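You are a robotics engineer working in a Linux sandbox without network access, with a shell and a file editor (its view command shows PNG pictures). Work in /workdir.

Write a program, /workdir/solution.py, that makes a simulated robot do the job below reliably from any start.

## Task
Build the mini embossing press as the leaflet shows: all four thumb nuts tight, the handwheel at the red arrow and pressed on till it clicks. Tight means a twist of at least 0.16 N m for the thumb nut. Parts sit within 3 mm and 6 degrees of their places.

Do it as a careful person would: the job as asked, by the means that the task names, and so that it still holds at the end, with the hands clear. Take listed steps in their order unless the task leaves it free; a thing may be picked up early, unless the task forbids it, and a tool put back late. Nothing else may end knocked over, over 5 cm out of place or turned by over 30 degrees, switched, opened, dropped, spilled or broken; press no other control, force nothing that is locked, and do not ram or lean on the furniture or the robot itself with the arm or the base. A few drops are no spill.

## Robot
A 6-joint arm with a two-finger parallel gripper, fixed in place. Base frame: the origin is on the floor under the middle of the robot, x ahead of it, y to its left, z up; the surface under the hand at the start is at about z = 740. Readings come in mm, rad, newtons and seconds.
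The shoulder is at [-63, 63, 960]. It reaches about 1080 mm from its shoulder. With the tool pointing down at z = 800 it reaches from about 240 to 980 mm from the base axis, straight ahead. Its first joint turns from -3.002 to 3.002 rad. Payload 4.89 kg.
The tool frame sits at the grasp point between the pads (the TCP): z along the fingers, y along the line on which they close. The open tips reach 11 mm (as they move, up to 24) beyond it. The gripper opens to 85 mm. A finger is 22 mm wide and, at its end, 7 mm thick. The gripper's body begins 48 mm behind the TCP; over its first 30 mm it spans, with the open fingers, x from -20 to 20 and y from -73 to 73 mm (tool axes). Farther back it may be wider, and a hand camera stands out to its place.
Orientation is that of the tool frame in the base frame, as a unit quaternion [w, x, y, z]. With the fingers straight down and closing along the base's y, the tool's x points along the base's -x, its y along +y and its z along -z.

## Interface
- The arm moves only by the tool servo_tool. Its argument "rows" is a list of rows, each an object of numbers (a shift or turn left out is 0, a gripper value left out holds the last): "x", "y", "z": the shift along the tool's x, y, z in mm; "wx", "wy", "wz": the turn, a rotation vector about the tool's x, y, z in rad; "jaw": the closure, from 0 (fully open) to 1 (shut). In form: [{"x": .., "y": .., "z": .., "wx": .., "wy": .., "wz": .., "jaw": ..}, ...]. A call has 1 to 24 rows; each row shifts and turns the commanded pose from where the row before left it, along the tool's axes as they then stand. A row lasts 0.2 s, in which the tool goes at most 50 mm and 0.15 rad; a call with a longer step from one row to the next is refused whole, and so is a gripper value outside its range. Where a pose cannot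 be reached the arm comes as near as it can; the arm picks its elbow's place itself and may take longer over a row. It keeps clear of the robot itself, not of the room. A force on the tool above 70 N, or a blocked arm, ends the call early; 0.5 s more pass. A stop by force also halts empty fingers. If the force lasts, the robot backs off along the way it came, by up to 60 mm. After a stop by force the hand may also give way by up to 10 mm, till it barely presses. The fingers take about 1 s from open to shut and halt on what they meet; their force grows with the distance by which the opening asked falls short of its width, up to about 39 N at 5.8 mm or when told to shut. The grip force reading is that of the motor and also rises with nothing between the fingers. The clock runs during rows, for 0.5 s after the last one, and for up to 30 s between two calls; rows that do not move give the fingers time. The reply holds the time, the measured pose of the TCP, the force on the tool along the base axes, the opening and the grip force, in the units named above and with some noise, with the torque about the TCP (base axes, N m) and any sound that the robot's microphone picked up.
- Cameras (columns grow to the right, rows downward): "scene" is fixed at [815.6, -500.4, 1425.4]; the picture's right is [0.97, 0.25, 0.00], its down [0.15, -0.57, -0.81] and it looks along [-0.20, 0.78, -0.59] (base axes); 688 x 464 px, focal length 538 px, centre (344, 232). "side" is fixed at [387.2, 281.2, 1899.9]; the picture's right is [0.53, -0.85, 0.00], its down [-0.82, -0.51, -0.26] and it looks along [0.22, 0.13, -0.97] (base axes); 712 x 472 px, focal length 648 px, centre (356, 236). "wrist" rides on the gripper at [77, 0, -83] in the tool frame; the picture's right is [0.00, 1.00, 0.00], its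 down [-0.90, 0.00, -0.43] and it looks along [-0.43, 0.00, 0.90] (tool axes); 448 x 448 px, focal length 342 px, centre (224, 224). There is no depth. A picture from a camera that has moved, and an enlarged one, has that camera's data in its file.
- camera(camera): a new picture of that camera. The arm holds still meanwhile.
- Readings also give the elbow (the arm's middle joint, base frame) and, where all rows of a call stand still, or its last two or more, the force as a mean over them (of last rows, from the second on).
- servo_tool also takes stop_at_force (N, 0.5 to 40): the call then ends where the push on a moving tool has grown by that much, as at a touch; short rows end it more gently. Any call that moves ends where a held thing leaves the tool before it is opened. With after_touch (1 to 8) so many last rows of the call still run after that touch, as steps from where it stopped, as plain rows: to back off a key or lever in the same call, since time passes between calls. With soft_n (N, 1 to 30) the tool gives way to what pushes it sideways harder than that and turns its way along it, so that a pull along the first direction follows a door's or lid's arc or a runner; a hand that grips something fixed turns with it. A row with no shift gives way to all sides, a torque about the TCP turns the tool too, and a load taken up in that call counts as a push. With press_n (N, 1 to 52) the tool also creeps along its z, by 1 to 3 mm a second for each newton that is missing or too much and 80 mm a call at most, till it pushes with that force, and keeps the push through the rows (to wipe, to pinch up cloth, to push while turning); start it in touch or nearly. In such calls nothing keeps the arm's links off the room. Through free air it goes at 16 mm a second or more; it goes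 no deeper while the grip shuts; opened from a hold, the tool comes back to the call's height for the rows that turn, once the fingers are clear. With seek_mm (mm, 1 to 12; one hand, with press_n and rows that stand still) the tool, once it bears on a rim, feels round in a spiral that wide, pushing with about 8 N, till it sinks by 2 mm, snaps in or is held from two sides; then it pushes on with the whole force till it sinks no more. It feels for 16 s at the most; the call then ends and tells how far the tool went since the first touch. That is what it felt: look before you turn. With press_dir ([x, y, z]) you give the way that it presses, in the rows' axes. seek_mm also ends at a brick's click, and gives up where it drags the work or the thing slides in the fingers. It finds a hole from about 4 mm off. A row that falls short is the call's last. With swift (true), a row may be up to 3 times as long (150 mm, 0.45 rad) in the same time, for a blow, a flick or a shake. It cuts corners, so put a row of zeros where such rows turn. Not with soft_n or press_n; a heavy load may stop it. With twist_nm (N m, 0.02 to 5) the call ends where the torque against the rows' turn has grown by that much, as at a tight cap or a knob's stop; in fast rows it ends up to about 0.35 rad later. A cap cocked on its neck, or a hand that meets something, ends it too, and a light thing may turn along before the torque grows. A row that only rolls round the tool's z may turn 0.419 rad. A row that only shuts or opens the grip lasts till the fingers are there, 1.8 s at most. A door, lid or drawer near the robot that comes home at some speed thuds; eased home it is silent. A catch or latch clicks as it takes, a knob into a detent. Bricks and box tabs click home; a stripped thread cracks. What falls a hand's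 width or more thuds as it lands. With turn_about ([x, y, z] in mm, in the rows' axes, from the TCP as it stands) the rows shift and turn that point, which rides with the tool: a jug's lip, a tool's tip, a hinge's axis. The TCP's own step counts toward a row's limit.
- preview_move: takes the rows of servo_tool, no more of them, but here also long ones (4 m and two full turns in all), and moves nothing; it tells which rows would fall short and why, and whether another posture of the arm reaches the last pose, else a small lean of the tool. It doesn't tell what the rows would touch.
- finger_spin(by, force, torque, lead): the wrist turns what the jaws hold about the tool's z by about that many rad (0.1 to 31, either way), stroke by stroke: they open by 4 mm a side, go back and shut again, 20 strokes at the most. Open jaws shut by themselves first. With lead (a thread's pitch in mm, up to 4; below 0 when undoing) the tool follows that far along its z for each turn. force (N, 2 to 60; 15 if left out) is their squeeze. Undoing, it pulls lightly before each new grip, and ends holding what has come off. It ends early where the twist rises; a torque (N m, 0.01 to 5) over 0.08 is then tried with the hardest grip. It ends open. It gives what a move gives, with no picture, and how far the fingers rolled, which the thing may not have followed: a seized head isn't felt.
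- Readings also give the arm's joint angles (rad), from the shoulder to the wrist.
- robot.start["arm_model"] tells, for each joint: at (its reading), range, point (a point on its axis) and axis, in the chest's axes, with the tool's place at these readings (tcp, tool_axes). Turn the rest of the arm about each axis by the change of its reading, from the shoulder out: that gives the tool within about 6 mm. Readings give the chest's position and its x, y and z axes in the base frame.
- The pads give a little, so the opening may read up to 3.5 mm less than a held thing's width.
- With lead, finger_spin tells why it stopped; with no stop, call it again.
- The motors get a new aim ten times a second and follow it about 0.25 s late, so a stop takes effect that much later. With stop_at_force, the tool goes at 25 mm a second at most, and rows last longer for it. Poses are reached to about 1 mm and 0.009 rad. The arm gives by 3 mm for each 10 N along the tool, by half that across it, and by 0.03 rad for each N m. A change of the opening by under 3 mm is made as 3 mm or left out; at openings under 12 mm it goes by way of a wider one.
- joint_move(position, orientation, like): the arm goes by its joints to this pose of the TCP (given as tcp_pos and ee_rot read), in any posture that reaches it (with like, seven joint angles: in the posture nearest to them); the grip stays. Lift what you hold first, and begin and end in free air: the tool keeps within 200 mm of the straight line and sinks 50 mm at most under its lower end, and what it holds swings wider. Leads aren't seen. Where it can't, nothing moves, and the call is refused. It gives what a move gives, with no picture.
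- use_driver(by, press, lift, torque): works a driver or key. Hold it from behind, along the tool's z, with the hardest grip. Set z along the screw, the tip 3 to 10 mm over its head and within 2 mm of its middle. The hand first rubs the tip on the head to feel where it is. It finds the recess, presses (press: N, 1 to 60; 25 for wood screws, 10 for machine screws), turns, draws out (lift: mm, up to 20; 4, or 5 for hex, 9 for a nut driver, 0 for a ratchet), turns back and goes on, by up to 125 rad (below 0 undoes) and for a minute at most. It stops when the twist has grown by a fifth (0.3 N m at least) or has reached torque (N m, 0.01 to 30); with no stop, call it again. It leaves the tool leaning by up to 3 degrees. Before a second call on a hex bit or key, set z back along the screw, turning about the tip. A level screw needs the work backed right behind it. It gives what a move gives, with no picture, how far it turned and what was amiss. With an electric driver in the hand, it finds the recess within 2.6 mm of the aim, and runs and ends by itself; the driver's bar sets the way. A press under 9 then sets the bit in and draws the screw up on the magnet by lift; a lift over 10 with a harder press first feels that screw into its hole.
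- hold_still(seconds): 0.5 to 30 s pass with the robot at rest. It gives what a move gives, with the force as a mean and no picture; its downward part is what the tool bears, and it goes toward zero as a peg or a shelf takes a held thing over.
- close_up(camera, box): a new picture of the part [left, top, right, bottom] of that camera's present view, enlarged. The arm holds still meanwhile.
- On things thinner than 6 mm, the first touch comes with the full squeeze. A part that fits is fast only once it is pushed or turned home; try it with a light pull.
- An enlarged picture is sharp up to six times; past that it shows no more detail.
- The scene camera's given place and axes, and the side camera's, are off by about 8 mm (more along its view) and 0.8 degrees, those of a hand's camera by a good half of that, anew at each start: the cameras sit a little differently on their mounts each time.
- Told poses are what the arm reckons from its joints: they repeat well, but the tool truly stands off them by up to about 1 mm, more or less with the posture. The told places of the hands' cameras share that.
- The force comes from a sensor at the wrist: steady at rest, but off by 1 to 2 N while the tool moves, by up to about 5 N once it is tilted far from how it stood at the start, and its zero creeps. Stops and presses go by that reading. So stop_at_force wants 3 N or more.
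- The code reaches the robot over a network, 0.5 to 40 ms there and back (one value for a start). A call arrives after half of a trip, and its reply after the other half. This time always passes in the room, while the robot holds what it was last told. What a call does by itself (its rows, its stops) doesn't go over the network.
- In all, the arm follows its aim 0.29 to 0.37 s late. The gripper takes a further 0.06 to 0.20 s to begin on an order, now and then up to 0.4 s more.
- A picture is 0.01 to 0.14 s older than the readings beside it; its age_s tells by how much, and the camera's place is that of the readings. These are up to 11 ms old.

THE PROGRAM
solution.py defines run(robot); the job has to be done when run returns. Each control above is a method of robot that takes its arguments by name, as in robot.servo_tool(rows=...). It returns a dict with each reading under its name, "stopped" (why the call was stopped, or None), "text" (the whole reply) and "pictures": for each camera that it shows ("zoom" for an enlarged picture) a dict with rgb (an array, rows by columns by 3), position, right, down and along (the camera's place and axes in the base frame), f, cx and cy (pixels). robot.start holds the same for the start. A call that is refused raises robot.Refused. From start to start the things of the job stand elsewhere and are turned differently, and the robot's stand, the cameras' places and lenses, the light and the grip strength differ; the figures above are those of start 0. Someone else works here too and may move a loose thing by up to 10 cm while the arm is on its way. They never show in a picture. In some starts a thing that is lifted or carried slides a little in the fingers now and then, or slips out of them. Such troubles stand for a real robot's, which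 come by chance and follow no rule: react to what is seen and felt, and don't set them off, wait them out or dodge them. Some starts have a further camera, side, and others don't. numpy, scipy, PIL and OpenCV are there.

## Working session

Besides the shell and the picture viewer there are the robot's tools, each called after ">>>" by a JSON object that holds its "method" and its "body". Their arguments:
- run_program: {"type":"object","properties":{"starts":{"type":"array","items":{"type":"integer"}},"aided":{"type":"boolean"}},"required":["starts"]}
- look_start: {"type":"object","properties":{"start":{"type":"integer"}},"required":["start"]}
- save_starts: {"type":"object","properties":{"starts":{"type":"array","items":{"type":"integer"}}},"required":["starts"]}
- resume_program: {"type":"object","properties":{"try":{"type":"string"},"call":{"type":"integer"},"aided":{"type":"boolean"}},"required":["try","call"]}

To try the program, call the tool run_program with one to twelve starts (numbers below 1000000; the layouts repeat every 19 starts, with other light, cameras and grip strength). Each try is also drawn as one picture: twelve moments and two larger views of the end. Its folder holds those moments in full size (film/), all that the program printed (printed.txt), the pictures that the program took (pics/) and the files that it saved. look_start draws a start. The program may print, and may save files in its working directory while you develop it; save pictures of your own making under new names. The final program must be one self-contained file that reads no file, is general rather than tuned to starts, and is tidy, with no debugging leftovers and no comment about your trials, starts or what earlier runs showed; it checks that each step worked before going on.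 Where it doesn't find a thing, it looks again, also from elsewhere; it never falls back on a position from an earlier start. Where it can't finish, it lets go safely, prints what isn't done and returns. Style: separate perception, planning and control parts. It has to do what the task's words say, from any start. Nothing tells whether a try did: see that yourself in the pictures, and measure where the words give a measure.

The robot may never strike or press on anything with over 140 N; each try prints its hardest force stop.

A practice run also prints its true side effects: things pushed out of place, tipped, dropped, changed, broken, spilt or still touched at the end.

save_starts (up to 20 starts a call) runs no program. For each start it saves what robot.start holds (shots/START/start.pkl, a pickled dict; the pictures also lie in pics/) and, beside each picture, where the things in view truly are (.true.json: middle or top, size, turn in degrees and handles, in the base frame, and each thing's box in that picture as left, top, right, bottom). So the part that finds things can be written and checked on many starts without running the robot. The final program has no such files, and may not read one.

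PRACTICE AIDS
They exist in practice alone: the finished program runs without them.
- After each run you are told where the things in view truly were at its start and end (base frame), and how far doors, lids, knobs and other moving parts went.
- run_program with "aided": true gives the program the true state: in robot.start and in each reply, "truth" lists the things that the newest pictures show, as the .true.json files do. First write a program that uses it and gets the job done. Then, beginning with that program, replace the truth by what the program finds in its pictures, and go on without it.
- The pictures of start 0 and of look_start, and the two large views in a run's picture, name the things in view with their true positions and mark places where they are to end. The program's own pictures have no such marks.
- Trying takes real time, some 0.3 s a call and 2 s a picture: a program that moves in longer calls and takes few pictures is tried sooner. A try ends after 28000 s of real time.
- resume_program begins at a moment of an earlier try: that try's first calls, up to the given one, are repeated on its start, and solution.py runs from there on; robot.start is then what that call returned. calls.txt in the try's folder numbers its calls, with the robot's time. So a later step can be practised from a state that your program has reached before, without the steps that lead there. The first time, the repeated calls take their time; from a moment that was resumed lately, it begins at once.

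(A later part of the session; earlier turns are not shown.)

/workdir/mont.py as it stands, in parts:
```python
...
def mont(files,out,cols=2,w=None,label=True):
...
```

View /workdir/v/a.png

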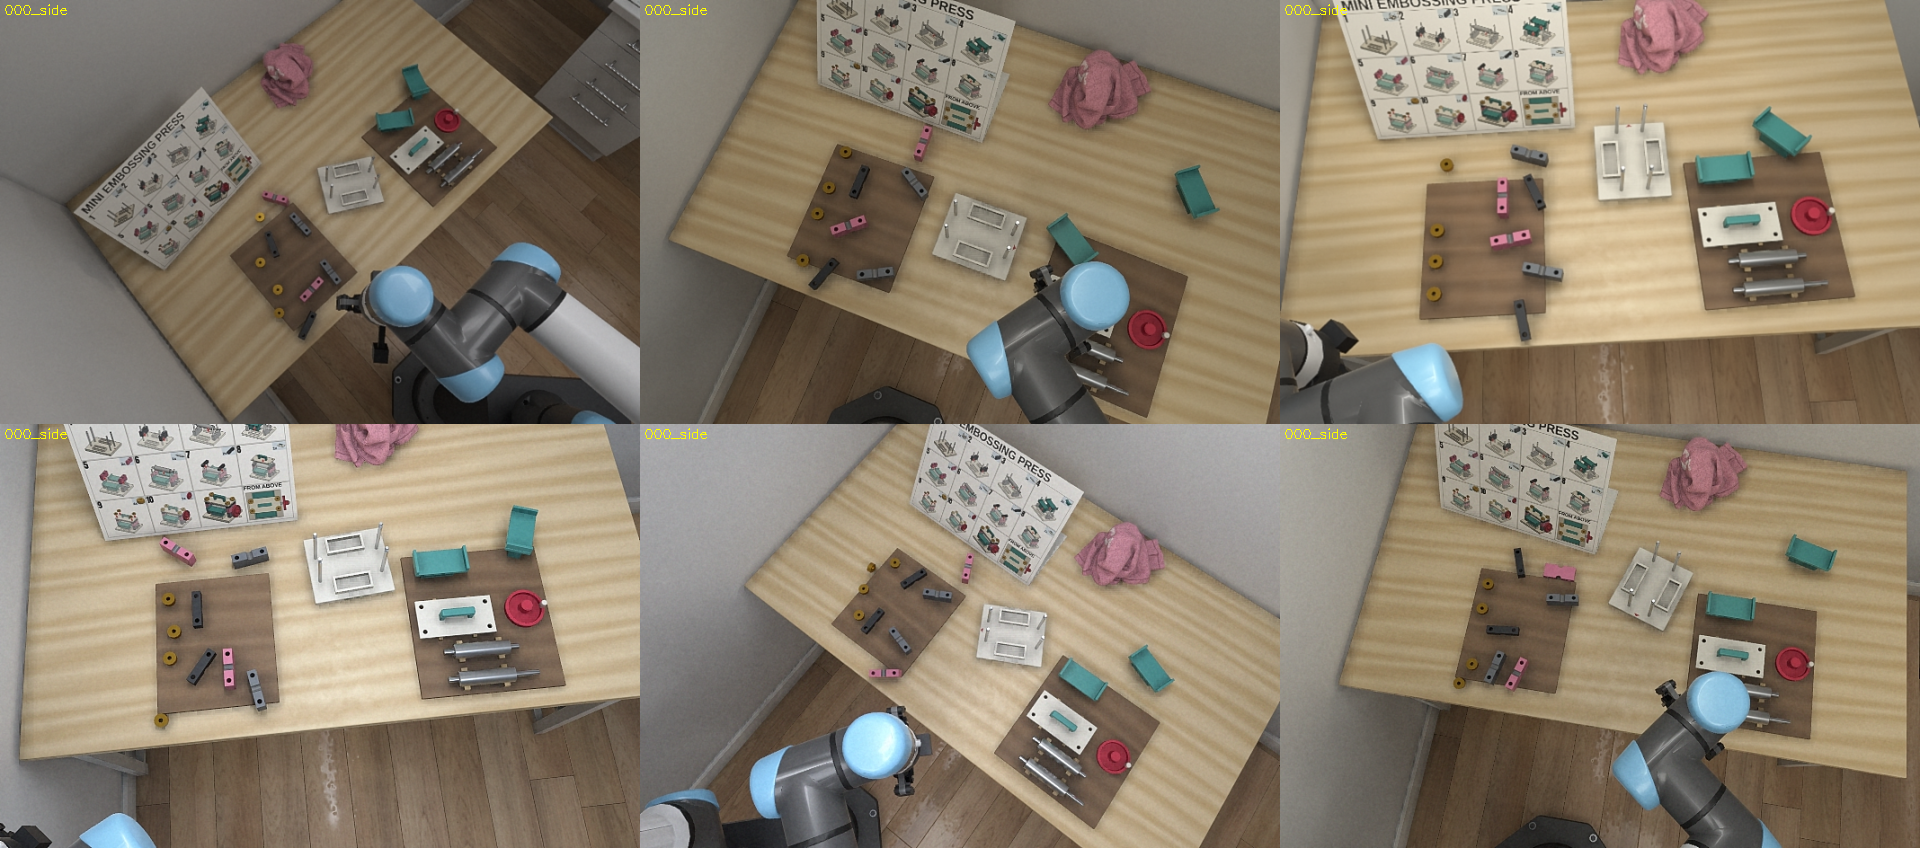

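```bash
cd /workdir && ls && cat src/00_head.py src/40_kin.py src/50_arm.py && cat collect.py | tail -120
```

```text
B.npy
__pycache__
collect.py
he0.npy
meas.py
mont.py
old
pics
pr.sh
runs
shots
showlog.py
solution.py
src
start0
v
xl2.py
xlib.py
"""Builds the mini embossing press as its leaflet shows.

Parts of this file: models, perception, planning, control, and the job itself.
Lengths are in mm, angles in degrees unless named otherwise, poses are 4x4 matrices.
"""
import itertools
from dataclasses import dataclass, field

import cv2
import numpy as np
from scipy import ndimage
from scipy.spatial.transform import Rotation

X, Y, Z = AXES = np.eye(3)
inv = np.linalg.inv
norm = np.linalg.norm


def frame(turn=AXES, place=(0, 0, 0)):
    pose = np.eye(4)
    pose[:3, :3], pose[:3, 3] = turn, place
    return pose


def about(axis, degrees):
    return Rotation.from_rotvec(np.radians(degrees) * np.asarray(axis, float)).as_matrix()


def turn_of(matrix):
    """The rotation vector of a rotation or pose, in degrees."""
    return np.degrees(Rotation.from_matrix(matrix[:3, :3]).as_rotvec())


def heading_of(vector):
    return np.degrees(np.arctan2(vector[1], vector[0]))


def towards(heading):
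    return about(Z, heading)[:, 0]


def apply(pose, points):
    return np.asarray(points, float) @ pose[:3, :3].T + pose[:3, 3]


def shifted(pose, by):
    return frame(pose[:3, :3], pose[:3, 3] + by)


def nudged(pose, step):
    """The pose shifted by step[:3] and turned about its own origin by step[3:], in outer axes."""
    return frame(Rotation.from_rotvec(np.radians(step[3:])).as_matrix() @ pose[:3, :3], pose[:3, 3] + step[:3])


def step_between(start, end):
    """The step that nudges one pose to another."""
    return np.r_[end[:3, 3] - start[:3, 3], turn_of(end[:3, :3] @ start[:3, :3].T)]


def pointing_down(heading, pitch=0.0):
    """Tool axes with the camera behind the heading; a positive pitch raises the camera."""
    return about(Z, heading) @ np.diag([-1.0, 1.0, -1.0]) @ about(Y, pitch)


class Setback(Exception):
    """A step did not work; it may be tried again after a new look."""
# ======================================================================================
# Planning
# ======================================================================================

class Kinematics:
    """Closed-form kinematics of the arm in its elbow-up posture."""

    def __init__(self, start):
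        model = start["arm_model"]
        points, side = np.array(model["point"]), np.array(model["axis"][1])
        in_plane = points - np.outer(points @ side, side)
        self.origin = points[0] + start["chest position"]
        self.upper, self.fore = norm(in_plane[3] - in_plane[1]), norm(in_plane[4] - in_plane[3])
        self.offset = (points[5] - points[0]) @ side
        self.wrist, self.hand = norm(points[6] - points[5]), norm(model["tcp"] - points[6])
        self.limits = np.delete(model["range"], 2, axis=0)

    def joints(self, pose):
        """The six joint angles (rad) for a tool pose, or None where it is out of reach."""
        centre = pose[:3, 3] - self.hand * pose[:3, 2] - self.origin
        radius = np.hypot(centre[0], centre[1])
        if radius < self.offset + 120:
            return None
        swing = np.arctan2(centre[1], centre[0]) - np.arcsin(self.offset / radius)
        m = about(Z, -np.degrees(swing)) @ pose[:3, :3] * [-1, 1, -1]
        dip = np.arctan2(m[0, 2], m[2, 2])
        out = np.sqrt(radius ** 2 - self.offset ** 2) - self.wrist * np.cos(dip)
        up = centre[2] + self.wrist * np.sin(dip)
        bend = (out ** 2 + up ** 2 - self.upper ** 2 - self.fore ** 2) / (2 * self.upper * self.fore)
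        if abs(bend) > 1:
            return None
        elbow = np.arccos(bend)
        lift = np.arctan2(out, up) - np.arctan2(self.fore * np.sin(elbow), self.upper + self.fore * bend)
        return np.array([swing, lift, elbow, lift + elbow - dip,
                         np.pi / 2 + np.arcsin(np.clip(m[1, 2], -1, 1)), -np.arctan2(m[1, 0], m[1, 1])])

    def orientation(self, q):
        angles = [q[1] + q[2] - q[3], np.pi / 2 - q[4], -q[5]]
        return about(Z, np.degrees(q[0])) @ Rotation.from_euler("YXZ", angles).as_matrix() * [-1, 1, -1]

    def reaches(self, pose, slack=1.0):
        """Whether the pose keeps clear of joint stops, a stretched elbow and a folded wrist."""
        q = self.joints(pose)
        if q is None:
            return False
        inside = np.minimum(q - self.limits[:, 0], self.limits[:, 1] - q).min() > 0.03 + 0.07 * slack
        return bool(inside and q[2] > 0.15 + 0.12 * slack and np.sin(q[4]) > 0.4 + 0.1 * slack)

    def undersides(self, pose):
        """Points on the lower half of the wrist housings and the forearm."""
        q = self.joints(pose)
        out, side = towards(np.degrees(q[0])), towards(np.degrees(q[0]) + 90)
        dip = q[1] + q[2] - q[3]
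        centre = pose[:3, 3] - self.hand * pose[:3, 2]
        first = centre - self.wrist * (np.cos(dip) * out - np.sin(dip) * Z)
        elbow = self.origin + self.upper * (np.sin(q[1]) * out + np.cos(q[1]) * Z)
        knots = [centre + 70 * pose[:3, 2], centre, first, first - self.offset * side, elbow]
        spine = np.concatenate([np.linspace(a, b, int(norm(b - a) / 40) + 2) for a, b in zip(knots, knots[1:])])
        ring = np.array([-Z] + [towards(h) * np.cos(e) - Z * np.sin(e) for h in range(0, 360, 45) for e in (0, 0.8)])
        return (spine[:, None] + 56 * ring).reshape(-1, 3)
# ======================================================================================
# Control
# ======================================================================================

class Arm:
    """Moves the tool and the fingers, and keeps track of the commanded pose."""

    def __init__(self, robot):
        self.robot = robot
        self.reading = robot.start
        self.aim, self.doubt = self.pose, 1.0
        self.sounds = []
        picture = robot.start["pictures"]["wrist"]
        self.mount = inv(self.pose) @ camera_pose(picture)

    @property
    def pose(self):
        w, x, y, z = self.reading["ee_rot"]
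        return frame(Rotation.from_quat([x, y, z, w]).as_matrix(), self.reading["tcp_pos"])

    @property
    def width(self):
        return self.reading["width"]

    @property
    def force(self):
        return np.array(self.reading.get("mean force", self.reading["wrist_force"]))

    def take(self, reply):
        self.reading = reply
        self.sounds += [line for line in reply["text"].splitlines() if line.startswith("heard")]

    def follow(self, poses, **options):
        """Runs through the poses, one row each; tells whether it got to the last."""
        for first in range(0, len(poses), 24):
            rows = []
            for pose in poses[first:first + 24]:
                step = inv(self.aim) @ pose
                rows.append(dict(zip(("x", "y", "z", "wx", "wy", "wz"),
                                     map(float, np.r_[step[:3, 3], np.radians(turn_of(step))]))))
                self.aim, self.doubt = pose, self.doubt + 0.005 * norm(step[:3, 3])
            self.take(self.robot.servo_tool(rows=rows, **options))
            if self.reading["stopped"] or "out of reach" in self.reading["text"]:
                self.resync()
                return False
        return True

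    def resync(self):
        self.aim, self.doubt = self.pose, 0.6

    def trust_reading(self):
        """In free air: blends the measured position into the tracked command."""
        gain = self.doubt ** 2 / (self.doubt ** 2 + 0.3 ** 2)
        self.aim = frame(self.aim[:3, :3] if self.doubt < 0.8 else self.pose[:3, :3],
                         self.aim[:3, 3] + gain * (self.pose[:3, 3] - self.aim[:3, 3]))
        self.doubt = max(0.15, self.doubt * np.sqrt(1 - gain))

    def line(self, goal, stride=45.0, **options):
        """Goes straight to the goal in rows of about that stride."""
        step = step_between(self.aim, goal)
        count = int(max(1, np.ceil(norm(step[:3]) / 48), norm(step[:3]) / stride, np.ceil(norm(step[3:]) / 8)))
        return self.follow([nudged(self.aim, step * (k + 1) / count) for k in range(count)], **options)

    def grip(self, width):
        """Sets the opening; a width of zero grips with the full force."""
        self.take(self.robot.servo_tool(rows=[{"jaw": float(np.clip(1 - width / FULL_OPENING, 0, 1))}]))
        if self.reading["stopped"]:
            self.resync()

    def rest(self):
        self.take(self.robot.hold_still(seconds=0.5))

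    def picture(self, box=None):
        if box is None:
            return self.robot.camera(camera="wrist")["pictures"]["wrist"]
        return self.robot.close_up(camera="wrist", box=[int(v) for v in box])["pictures"]["zoom"]
import pickle,time
for f in ('00_head','40_kin','50_arm'): exec(open(f'/workdir/src/{f}.py').read())
FULL_OPENING=85.2
def camera_pose(p): return frame(np.stack([p['right'],p['down'],p['along']],1),p['position'])
def go(arm,kin,goal):
    q0,q1=kin.joints(arm.aim),kin.joints(goal)
    n=int(max(1,np.ceil(norm(goal[:3,3]-arm.aim[:3,3])/45),np.ceil(np.abs(q1-q0).sum()/0.13/1.6)))
    while True:
        ps=[frame(kin.orientation(q0+(q1-q0)*t),arm.aim[:3,3]+(goal[:3,3]-arm.aim[:3,3])*t) for t in (np.arange(n)+1)/n]
        if max(norm(step_between(a,b)[3:]) for a,b in zip([arm.aim]+ps,ps))<8.4: break
        n+=1
    ok=arm.follow(ps)
    if not ok: print('stopped',arm.reading['text'][-200:])
    arm.trust_reading()
def run(robot):
    t0=time.time();arm=Arm(robot);kin=Kinematics(robot.start);log=[]
    print(kin.joints(arm.pose),robot.start['joint angles'],np.round(arm.mount,4))
    def snap(tag,tg=None,half=None):
        r=robot.camera(camera='wrist');p=r['pictures']['wrist']
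        log.append(dict(tag=tag,pic=p,tool=arm.pose,width=arm.width,truth=r.get('truth')))
        if tg is not None:
            c=apply(inv(camera_pose(p)),tg);u=c[:2]/c[2]*p['f']+224;h=min(224,max(38,half*p['f']/c[2]));u=np.clip(u,h,448-h)
            log.append(dict(tag=tag+'z',pic=arm.picture(np.r_[u-h,u+h]),tool=arm.pose,width=arm.width,truth=r.get('truth')))
    def cam_at(p,R): return frame(R,np.array(p)-R@arm.mount[:3,3])
    for r,pitch,azs in ((560,20,range(85,0,-20)),(720,5,range(5,90,20))):
        for az in azs:
            go(arm,kin,cam_at(r*towards(az)+[0,0,1160],pointing_down(az,pitch)));snap('survey')
    things={}
    for e in log:
        for t in e['truth']: things[t['name'],tuple(t['centre'])]=t
    b=[t for t in things.values() if 'base' in t['name']][0];c=np.array(b['centre'][:2]+[740.]);az=heading_of(c-kin.origin)
    for k,(h,pitch,rolls) in enumerate(((190,0,(-170,-85,0,85,170)),(300,0,(170,85,0,-85,-170)))):
        s=c.copy()
        while not kin.reaches(frame(pointing_down(az),s+h*Z)): s-=5*towards(az)
        q1=np.degrees(kin.joints(frame(pointing_down(az),s+h*Z))[0])
        for a in rolls: go(arm,kin,frame(pointing_down(q1+a*.97),s+h*Z));snap(f'cal{k}',c+50*Z,135)
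    for a,pitch in ((0,-30),(-80,-25),(-80,30),(80,30),(80,-25),(0,-10)):
        R=pointing_down(az+a,pitch);g=cam_at(c+60*Z-330*(R@about(Y,6)@arm.mount[:3,2]),R)
        if kin.reaches(g): go(arm,kin,shifted(arm.aim,max(0,1000-arm.aim[2,3])*Z));go(arm,kin,shifted(g,(1000-g[2,3])*Z) if kin.reaches(shifted(g,(1000-g[2,3])*Z)) else g);go(arm,kin,g);snap('cal2',c+50*Z,135)
    go(arm,kin,cam_at(600*towards(az)+[0,0,1100],pointing_down(az,10)))
    for t in sorted(things.values(),key=lambda t:heading_of(t['centre'])):
        if 'base' in t['name']: continue
        c=np.array(t['centre']);az=heading_of(c-kin.origin)
        for side in (-1,1):
            for back in range(40,400,20):
                e=c+about(Z,az)@[-back,70*side,0];e[2]=1040;d=c-e
                R=pointing_down(az,0);R=Rotation.align_vectors([d/norm(d)],[R@about(Y,8)@arm.mount[:3,2]])[0].as_matrix()@R
                g=cam_at(e,R)
                if kin.reaches(g) and norm(g[:2,3])<(830 if az>30 else 1000): go(arm,kin,g);snap('part',c,max(t['size'])*.5+22);log[-1]['thing']=t;break
    pickle.dump(dict(log=log,start={k:v for k,v in robot.start.items()}),open('log.pkl','wb'));print('real s',time.time()-t0,len(log))
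```

```bash
cd /workdir; ls runs; grep -n -i "stop\|force on\|reach" runs/017_start0/calls.txt | cut -c1-260 | head -20
```

```text
002_start0
003_start0
004_start0
005_start0
006_start0
007_start0
008_start0
009_start0
010_start0
011_start0
012_start0
013_start0
014_start0
015_start0
016_start0
017_start0
017_start13
```

```bash
cd /workdir && head -c 2500 runs/017_start0/printed.txt; echo; head -c 2500 runs/017_start0/calls.txt; echo; cat showlog.py mont.py; ls runs/017_start0/film | head -20
```

```text
[1.09766378 0.03924333 1.97408771 2.01333104 1.57079633 1.09766378] [1.098, 0.061, 0.0, 1.682, 1.744, 1.571, 1.098] [[-1.400e-03 -9.019e-01 -4.319e-01  7.720e+01]
 [ 1.000e+00 -1.600e-03  2.000e-04  1.000e-01]
 [-8.000e-04 -4.319e-01  9.019e-01 -8.210e+01]
 [ 0.000e+00  0.000e+00  0.000e+00  1.000e+00]]
stopped t axes: [[1.0, 0.0, -0.0003], [0.0, 1.0, 0.0005], [0.0003, -0.0005, 1.0]]
stops so far: 1
stopped in row 13: the arm was blocked (hand on something outside); the commanded pose is now the measured one
stopped  -0.0002, 1.0]]
stops so far: 2, the hardest at 79 N
stopped in row 6: the force on the tool passed its limit at 79 N (the readings are from after the stop); the commanded pose is now the measured one
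stopped oints allow a turn about the tool's z of: [3.316, -2.618]
chest position: [0.1, -0.1, 959.9]
chest axes: [[1.0, -0.0001, 0.0], [0.0001, 1.0, 0.0], [0.0, 0.0, 1.0]]
stops so far: 2, the hardest at 79 N
real s 90.98266196250916 102

1 3.1 s servo_tool
2 3.1 s camera
3 4.9 s servo_tool
4 4.9 s camera
5 6.6 s servo_tool
6 6.6 s camera
7 9.2 s servo_tool
8 9.3 s camera
9 11.9 s servo_tool
10 11.9 s camera
11 14.7 s servo_tool
12 14.7 s camera
13 17.0 s servo_tool
14 17.0 s camera
15 20.0 s servo_tool
16 20.0 s camera
17 22.1 s servo_tool
18 22.1 s camera
19 24.1 s servo_tool
20 24.1 s camera
21 30.5 s servo_tool
22 31.8 s servo_tool
23 31.8 s camera
24 31.8 s close_up
25 34.5 s servo_tool
26 34.5 s camera
27 34.6 s close_up
28 37.3 s servo_tool
29 37.3 s camera
30 37.3 s close_up
31 40.0 s servo_tool
32 40.0 s camera
33 40.0 s close_up
34 42.7 s servo_tool
35 42.7 s camera
36 42.7 s close_up
37 44.0 s servo_tool
38 44.0 s camera
39 44.0 s close_up
40 46.7 s servo_tool
41 46.7 s camera
42 46.8 s close_up
43 49.5 s servo_tool
44 49.5 s camera
45 49.5 s close_up
46 52.2 s servo_tool
47 52.2 s camera
48 52.2 s close_up
49 54.9 s servo_tool
50 54.9 s camera
51 54.9 s close_up
52 55.8 s servo_tool
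53 61.3 s servo_tool
54 62.4 s servo_tool
55 63.3 s servo_tool
56 63.3 s camera
57 63.3 s close_up
58 64.2 s servo_tool
59 70.0 s servo_tool
60 70.9 s servo_tool
61 70.9 s camera
62 70.9 s close_up
63 71.8 s servo_tool
64 76.1 s servo_tool
65 77.0 s servo_tool
66 77.0 s camera
67 77.0 s close_up
68 77.9 s servo_tool
69 83.5 s servo_tool
70 84.4 s servo_tool
71 84.4 s camera
72 84.4 s close_up
73 85.3 s servo_tool
74 88.4 s servo_tool
75 89.3 s servo_tool
76 89.3 s camera
77 89.3 s close_up
78 90.2 s servo_tool
79 94.1 s servo_tool
80 95.0 s servo_tool
81 95.0 s camera
82 95.0 s close_up
83 96.5 s servo_tool
84 99.2 s servo_tool
85 99.2 s camera
86 99.2 s close_up
87 101.1 s servo_tool
88 101.1 s camera
89 101.2 s close_up
90 103.4 s servo_tool
91 103.4 s camera
92 103.4 s close_up
93 105.3 s servo_tool
94 105.3 s camera
95 105.3 s close_up
96 107.4 s servo_tool
97 107.4 s camera
98 107.5 s close_up
99 109.5 s servo_tool
100 109.5 s camera
101 109.5 s close_up
102 112.0 s servo_tool
103 112.0 s camera
104 112.0 s close_up
105 113.9 s servo_tool
106 113.9 s camera
107 113.9 s close_up
108 116.4 s servo_tool
109 116.4 s camera
110 116.4 s close_up
111 118.1 s servo_tool
112 118.1 s camera
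113 118.1 s close_up
114 120.6 s servo_tool
115 120.6 s camera
116 120.6 s close_up
117 122.5 s servo_tool
118 122.5 s camera
119 122.5 s close_up
120 125.0 s servo_tool
121 125.0 s camera
122 125.0 s close_up
123 126.9 s servo_tool
124 126.9 s camera
125 127.0 s close_up
126 129.2 s servo_tool
127 129.2 s camera
128 1
import sys,pickle,re,cv2,numpy as np
from mont import mont
log=pickle.load(open(sys.argv[1]+'/log.pkl','rb'))
ims=[]
for i,e in enumerate(log):
    if re.fullmatch(sys.argv[2],e['tag']):
        im=e['pic']['rgb'][...,::-1].copy(); cv2.putText(im,f"{i} {e['tag']}",(4,14),0,0.45,(0,255,255),1); ims.append(im)
mont(ims,sys.argv[3],int(sys.argv[4]),int(sys.argv[5]) if len(sys.argv)>5 else None)
import sys,cv2,numpy as np
def mont(files,out,cols=2,w=None,label=True):
    ims=[cv2.imread(f) if isinstance(f,str) else f for f in files]
    if w: ims=[cv2.resize(i,(w,int(i.shape[0]*w/i.shape[1])),interpolation=cv2.INTER_CUBIC if w>i.shape[1] else cv2.INTER_AREA) for i in ims]
    H=max(i.shape[0] for i in ims);W=max(i.shape[1] for i in ims)
    rows=(len(ims)+cols-1)//cols
    o=np.zeros((H*rows,W*cols,3),np.uint8)
    for k,i in enumerate(ims):
        o[k//cols*H:k//cols*H+i.shape[0],k%cols*W:k%cols*W+i.shape[1]]=i
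        if label and isinstance(files[k],str): cv2.putText(o,files[k].split('/')[-1][:-4],(k%cols*W+4,k//cols*H+14),0,0.45,(0,255,255),1)
    cv2.imwrite(out,o)
if __name__=='__main__':
    mont(sys.argv[4:],sys.argv[1],int(sys.argv[2]),int(sys.argv[3]) or None)
00_0s.png
01_12s.png
02_31s.png
03_43s.png
04_55s.png
05_70s.png
06_89s.png
07_101s.png
08_114s.png
09_127s.png
10_153s.png
11_164s.png
```

```bash
cd /workdir && python -c "
import pickle,numpy as np
d=pickle.load(open('runs/017_start0/log.pkl','rb'))
s=d['start']
print(s.keys())
import pprint
pprint.pprint(s['arm_model'])
for i,e in enumerate(d['log']): print(i,e['tag'],np.round(e['tool'][:3,3]),np.round(e['pic']['position']),e['pic']['rgb'].shape,round(e['pic']['f']),e.get('thing',{}).get('name'))
"
```

```text
dict_keys(['stopped', 'text', 'clock', 'tcp_pos', 'ee_rot', 'wrist_force', 'wrist_torque', 'width', 'gripper_force', 'joint angles', 'elbow', 'chest position', 'chest axes', 'truth', 'pictures', 'arm_model'])
{'at': [1.09746, 0.06126, 0.0, 1.68267, 1.74376, 1.57097, 1.09764],
 'axis': [[0.0, 0.0, 1.0],
          [-0.8901, 0.4558, 0.0],
          [0.0, 0.0, 0.0],
          [-0.8901, 0.4558, 0.0],
          [0.8901, -0.4558, 0.0],
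          [-0.4558, -0.8901, 0.0002],
          [0.0001, -0.0003, -1.0]],
 'point': [[60.0, 0.0, 0.0],
           [-62.8, 62.9, 0.0],
           [-62.8, 62.9, 0.0],
           [65.6, 26.3, 424.2],
           [241.6, 370.0, 356.7],
           [128.6, 427.9, 356.7],
           [174.2, 516.9, 256.7]],
 'range': [[-2.96706, 2.96706],
           [-1.65806, 1.95477],
           [0.0, 0.0],
           [0.03491, 2.86234],
           [-1.15192, 4.76475],
           [-2.96706, 2.96706],
           [-3.05433, 3.05433]],
 'slides': [False, False, False, False, False, False, False],
 'tcp': [174.2, 516.9, 114.6],
 'tool_axes': [[-1.0, 0.0002, -0.0001],
               [0.0002, 1.0, -0.0003],
               [0.0001, -0.0003, -1.0]]}
0 survey [  73.  588. 1060.] [  52.  542. 1161.] (448, 448, 3) 342 None
1 survey [ 255.  548. 1056.] [ 237.  508. 1160.] (448, 448, 3) 342 None
2 survey [ 428.  427. 1057.] [ 397.  396. 1160.] (448, 448, 3) 342 None
3 survey [ 548.  256. 1057.] [ 508.  238. 1161.] (448, 448, 3) 342 None
4 survey [ 601.   53. 1056.] [ 557.   49. 1159.] (448, 448, 3) 342 None
5 survey [ 787.   68. 1073.] [ 718.   62. 1161.] (448, 448, 3) 342 None
6 survey [ 715.  333. 1072.] [ 652.  304. 1160.] (448, 448, 3) 342 None
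7 survey [ 558.  558. 1070.] [ 508.  508. 1157.] (448, 448, 3) 342 None
8 survey [ 334.  715. 1072.] [ 304.  652. 1160.] (448, 448, 3) 342 None
9 survey [ 206.  749. 1076.] [ 192.  680. 1164.] (448, 448, 3) 342 None
10 cal0 [683. 395. 939.] [ 743.  442. 1022.] (448, 448, 3) 342 None
11 cal0z [683. 395. 939.] [ 743.  442. 1022.] (448, 448, 3) 402 None
12 cal0 [682. 397. 931.] [ 643.  464. 1012.] (448, 448, 3) 342 None
13 cal0z [682. 397. 931.] [ 643.  464. 1012.] (448, 448, 3) 388 None
14 cal0 [682. 397. 931.] [ 610.  368. 1013.] (448, 448, 3) 342 None
15 cal0z [682. 397. 931.] [ 610.  368. 1013.] (448, 448, 3) 390 None
16 cal0 [682. 397. 931.] [ 702.  323. 1012.] (448, 448, 3) 342 None
17 cal0z [682. 397. 931.] [ 702.  323. 1012.] (448, 448, 3) 388 None
18 cal0 [682. 397. 931.] [ 758.  407. 1013.] (448, 448, 3) 342 None
19 cal0z [682. 397. 931.] [ 758.  407. 1013.] (448, 448, 3) 388 None
20 cal1 [ 682.  396. 1041.] [ 758.  406. 1123.] (448, 448, 3) 342 None
21 cal1z [ 682.  396. 1041.] [ 758.  406. 1123.] (448, 448, 3) 554 None
22 cal1 [ 682.  396. 1040.] [ 701.  322. 1122.] (448, 448, 3) 342 None
23 cal1z [ 682.  396. 1040.] [ 701.  322. 1122.] (448, 448, 3) 552 None
24 cal1 [ 681.  396. 1039.] [ 610.  368. 1121.] (448, 448, 3) 342 None
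25 cal1z [ 681.  396. 1039.] [ 610.  368. 1121.] (448, 448, 3) 550 None
26 cal1 [ 682.  397. 1040.] [ 643.  464. 1121.] (448, 448, 3) 342 None
27 cal1z [ 682.  397. 1040.] [ 643.  464. 1121.] (448, 448, 3) 552 None
28 cal1 [ 682.  397. 1040.] [ 743.  444. 1122.] (448, 448, 3) 342 None
29 cal1z [ 682.  397. 1040.] [ 743.  444. 1122.] (448, 448, 3) 552 None
30 cal2 [561. 319. 981.] [ 470.  262. 1014.] (448, 448, 3) 342 None
31 cal2z [561. 319. 981.] [ 470.  262. 1014.] (448, 448, 3) 554 None
32 cal2 [596. 490. 993.] [ 525.  568. 1035.] (448, 448, 3) 342 None
33 cal2z [596. 490. 993.] [ 525.  568. 1035.] (448, 448, 3) 556 None
34 cal2 [ 739.  334. 1015.] [ 722.  353. 1125.] (448, 448, 3) 342 None
35 cal2z [ 739.  334. 1015.] [ 722.  353. 1125.] (448, 448, 3) 562 None
36 cal2 [ 650.  476. 1015.] [ 660.  453. 1124.] (448, 448, 3) 342 None
37 cal2z [ 650.  476. 1015.] [ 660.  453. 1124.] (448, 448, 3) 560 None
38 cal2 [730. 280. 993.] [ 771.  183. 1035.] (448, 448, 3) 342 None
39 cal2z [730. 280. 993.] [ 771.  183. 1035.] (448, 448, 3) 554 None
40 cal2 [ 621.  358. 1020.] [ 545.  310. 1087.] (448, 448, 3) 342 None
41 cal2z [ 621.  358. 1020.] [ 545.  310. 1087.] (448, 448, 3) 558 None
42 part [777.  -8. 950.] [ 716.  -36. 1041.] (448, 448, 3) 342 None
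43 partz [777.  -8. 950.] [ 716.  -36. 1041.] (448, 448, 3) 568 long drive roller
44 part [773.  82. 950.] [ 710.  104. 1040.] (448, 448, 3) 342 None
45 partz [773.  82. 950.] [ 710.  104. 1040.] (448, 448, 3) 566 long drive roller
46 part [807.  48. 950.] [ 748.   15. 1040.] (448, 448, 3) 342 None
47 partz [807.  48. 950.] [ 748.   15. 1040.] (448, 448, 3) 653 short idle roller
48 part [796. 135. 949.] [ 731.  154. 1040.] (448, 448, 3) 342 None
49 partz [796. 135. 949.] [ 731.  154. 1040.] (448, 448, 3) 650 short idle roller
50 part [830. 133. 951.] [ 774.   93. 1040.] (448, 448, 3) 342 None
51 partz [830. 133. 951.] [ 774.   93. 1040.] (448, 448, 3) 611 handle plate
52 part [811. 218. 950.] [ 744.  230. 1040.] (448, 448, 3) 342 None
53 partz [811. 218. 950.] [ 744.  231. 1040.] (448, 448, 3) 611 handle plate
54 part [966. 240. 989.] [ 878.  192. 1040.] (448, 448, 3) 342 None
55 partz [966. 240. 989.] [ 878.  192. 1040.] (448, 448, 3) 996 feed table
56 part [935. 337. 990.] [ 835.  325. 1041.] (448, 448, 3) 342 None
57 partz [935. 337. 990.] [ 835.  325. 1041.] (448, 448, 3) 996 feed table
58 part [872. 262. 952.] [ 819.  218. 1040.] (448, 448, 3) 342 None
59 partz [872. 262. 952.] [ 819.  218. 1040.] (448, 448, 3) 787 feed table
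60 part [839. 338. 950.] [ 770.  341. 1040.] (448, 448, 3) 342 None
61 partz [839. 338. 950.] [ 770.  341. 1040.] (448, 448, 3) 795 feed table
62 part [616. 501. 950.] [ 591.  438. 1040.] (448, 448, 3) 342 None
63 partz [616. 501. 950.] [ 591.  438. 1040.] (448, 448, 3) 1058 foot bearing
64 part [554. 563. 950.] [ 492.  537. 1040.] (448, 448, 3) 342 None
65 partz [554. 563. 950.] [ 492.  537. 1040.] (448, 448, 3) 1058 foot bearing
66 part [534. 428. 950.] [ 510.  365. 1040.] (448, 448, 3) 342 None
67 partz [534. 428. 950.] [ 510.  365. 1040.] (448, 448, 3) 1058 foot bearing
68 part [470. 490. 950.] [ 408.  463. 1040.] (448, 448, 3) 342 None
69 partz [470. 490. 950.] [ 408.  463. 1040.] (448, 448, 3) 1066 foot bearing
70 part [601. 560. 971.] [ 562.  480. 1040.] (448, 448, 3) 342 None
71 partz [601. 560. 971.] [ 562.  480. 1040.] (448, 448, 3) 1208 bearing cap
72 part [527. 624. 972.] [ 454.  571. 1039.] (448, 448, 3) 342 None
73 partz [527. 624. 972.] [ 454.  571. 1039.] (448, 448, 3) 1199 bearing cap
74 part [575. 548. 949.] [ 555.  484. 1040.] (448, 448, 3) 342 None
75 partz [575. 548. 949.] [ 555.  484. 1040.] (448, 448, 3) 1051 double bearing
76 part [509. 604. 950.] [ 448.  573. 1040.] (448, 448, 3) 342 None
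77 partz [509. 604. 950.] [ 448.  573. 1040.] (448, 448, 3) 1051 double bearing
78 part [512. 526. 949.] [ 494.  462. 1039.] (448, 448, 3) 342 None
79 partz [512. 526. 949.] [ 494.  462. 1039.] (448, 448, 3) 1081 bearing cap
80 part [440. 580. 948.] [ 382.  546. 1039.] (448, 448, 3) 342 None
81 partz [440. 580. 948.] [ 382.  546. 1039.] (448, 448, 3) 1088 bearing cap
82 part [375. 414. 948.] [ 362.  348. 1039.] (448, 448, 3) 342 None
83 partz [375. 414. 948.] [ 362.  348. 1039.] (448, 448, 3) 1112 double bearing
84 part [298. 463. 948.] [ 244.  425. 1039.] (448, 448, 3) 342 None
85 partz [298. 463. 948.] [ 244.  425. 1039.] (448, 448, 3) 1112 double bearing
86 part [518. 642. 957.] [ 499.  568. 1040.] (448, 448, 3) 342 None
87 partz [518. 642. 957.] [ 499.  568. 1040.] (448, 448, 3) 1894 thumb nut
88 part [439. 692. 959.] [ 380.  643. 1040.] (448, 448, 3) 342 None
89 partz [439. 692. 959.] [ 380.  643. 1040.] (448, 448, 3) 1894 thumb nut
90 part [469. 614. 950.] [ 459.  547. 1040.] (448, 448, 3) 342 None
91 partz [469. 614. 950.] [ 459.  547. 1040.] (448, 448, 3) 1849 thumb nut
92 part [391. 659. 948.] [ 338.  618. 1039.] (448, 448, 3) 342 None
93 partz [391. 659. 948.] [ 338.  618. 1039.] (448, 448, 3) 1827 thumb nut
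94 part [403. 526. 949.] [ 394.  460. 1040.] (448, 448, 3) 342 None
95 partz [403. 526. 949.] [ 394.  460. 1040.] (448, 448, 3) 1849 thumb nut
96 part [325. 569. 950.] [ 273.  527. 1040.] (448, 448, 3) 342 None
97 partz [325. 569. 950.] [ 273.  527. 1040.] (448, 448, 3) 1849 thumb nut
98 part [423. 568. 949.] [ 416.  502. 1040.] (448, 448, 3) 342 None
99 partz [423. 568. 949.] [ 416.  502. 1040.] (448, 448, 3) 1849 thumb nut
100 part [344. 612. 949.] [ 293.  570. 1040.] (448, 448, 3) 342 None
101 partz [344. 612. 949.] [ 293.  570. 1040.] (448, 448, 3) 1849 thumb nut
```

```bash
cd /workdir && cat > showlog.py <<'E'
import sys,pickle,re,cv2,numpy as np
from mont import mont
log=pickle.load(open(sys.argv[1]+'/log.pkl','rb'))
if isinstance(log,dict): log=log['log']
ims=[]
for i,e in enumerate(log):
    if re.fullmatch(sys.argv[2],e['tag']):
        im=e['pic']['rgb'][...,::-1].copy(); cv2.putText(im,f"{i} {e['tag']}",(4,14),0,0.45,(0,255,255),1); ims.append(im)
if len(sys.argv)>6:
    a,b=map(int,sys.argv[6].split(':')); ims=ims[a:b]
mont(ims,sys.argv[3],int(sys.argv[4]),int(sys.argv[5]) if len(sys.argv)>5 else None)
E
python showlog.py runs/017_start0 survey v/a.png 5 380; ls runs/017_start0/*.png
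```

```text
runs/017_start0/film.png
```

View /workdir/v/a.png

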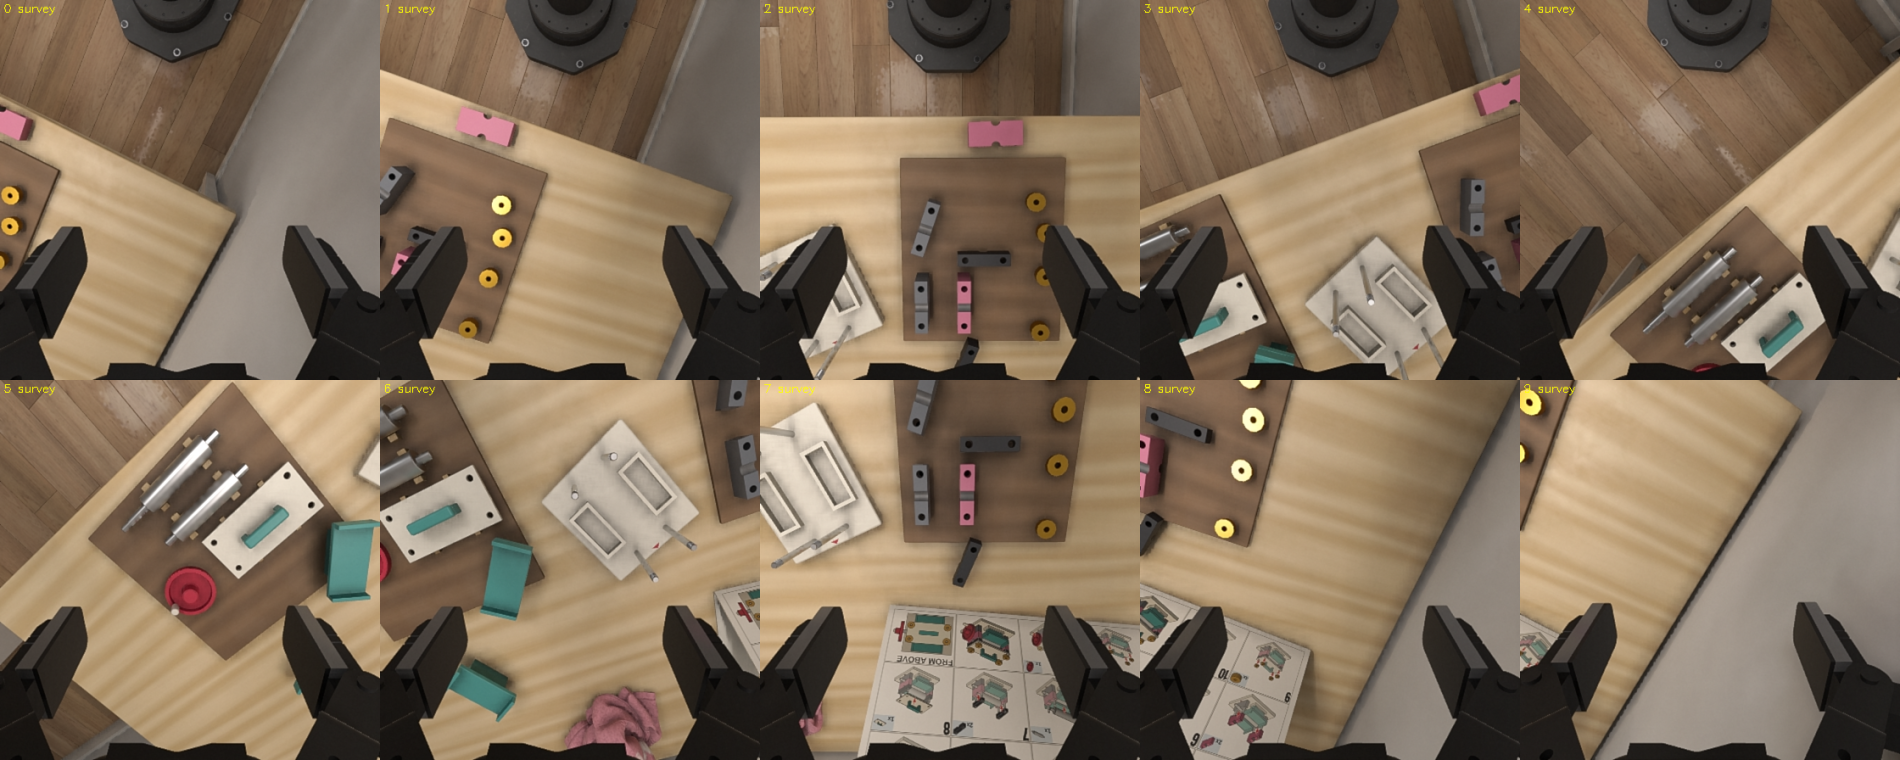

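```bash
cd /workdir && ls shots/0 shots/0/pics; python mont.py v/a.png 3 640 $(for i in 0 1 2 3 4 5 6 7 8; do ls shots/$i/pics/*scene.png; done); python mont.py v/b.png 3 640 $(for i in 9 10 11 12 13 14 15 16 17 18; do ls shots/$i/pics/*scene.png; done)
```

```text
shots/0:
pics
start.pkl

shots/0/pics:
000_scene.json
000_scene.png
000_scene.true.json
000_side.json
000_side.png
000_side.true.json
000_wrist.json
000_wrist.png
000_wrist.true.json
```

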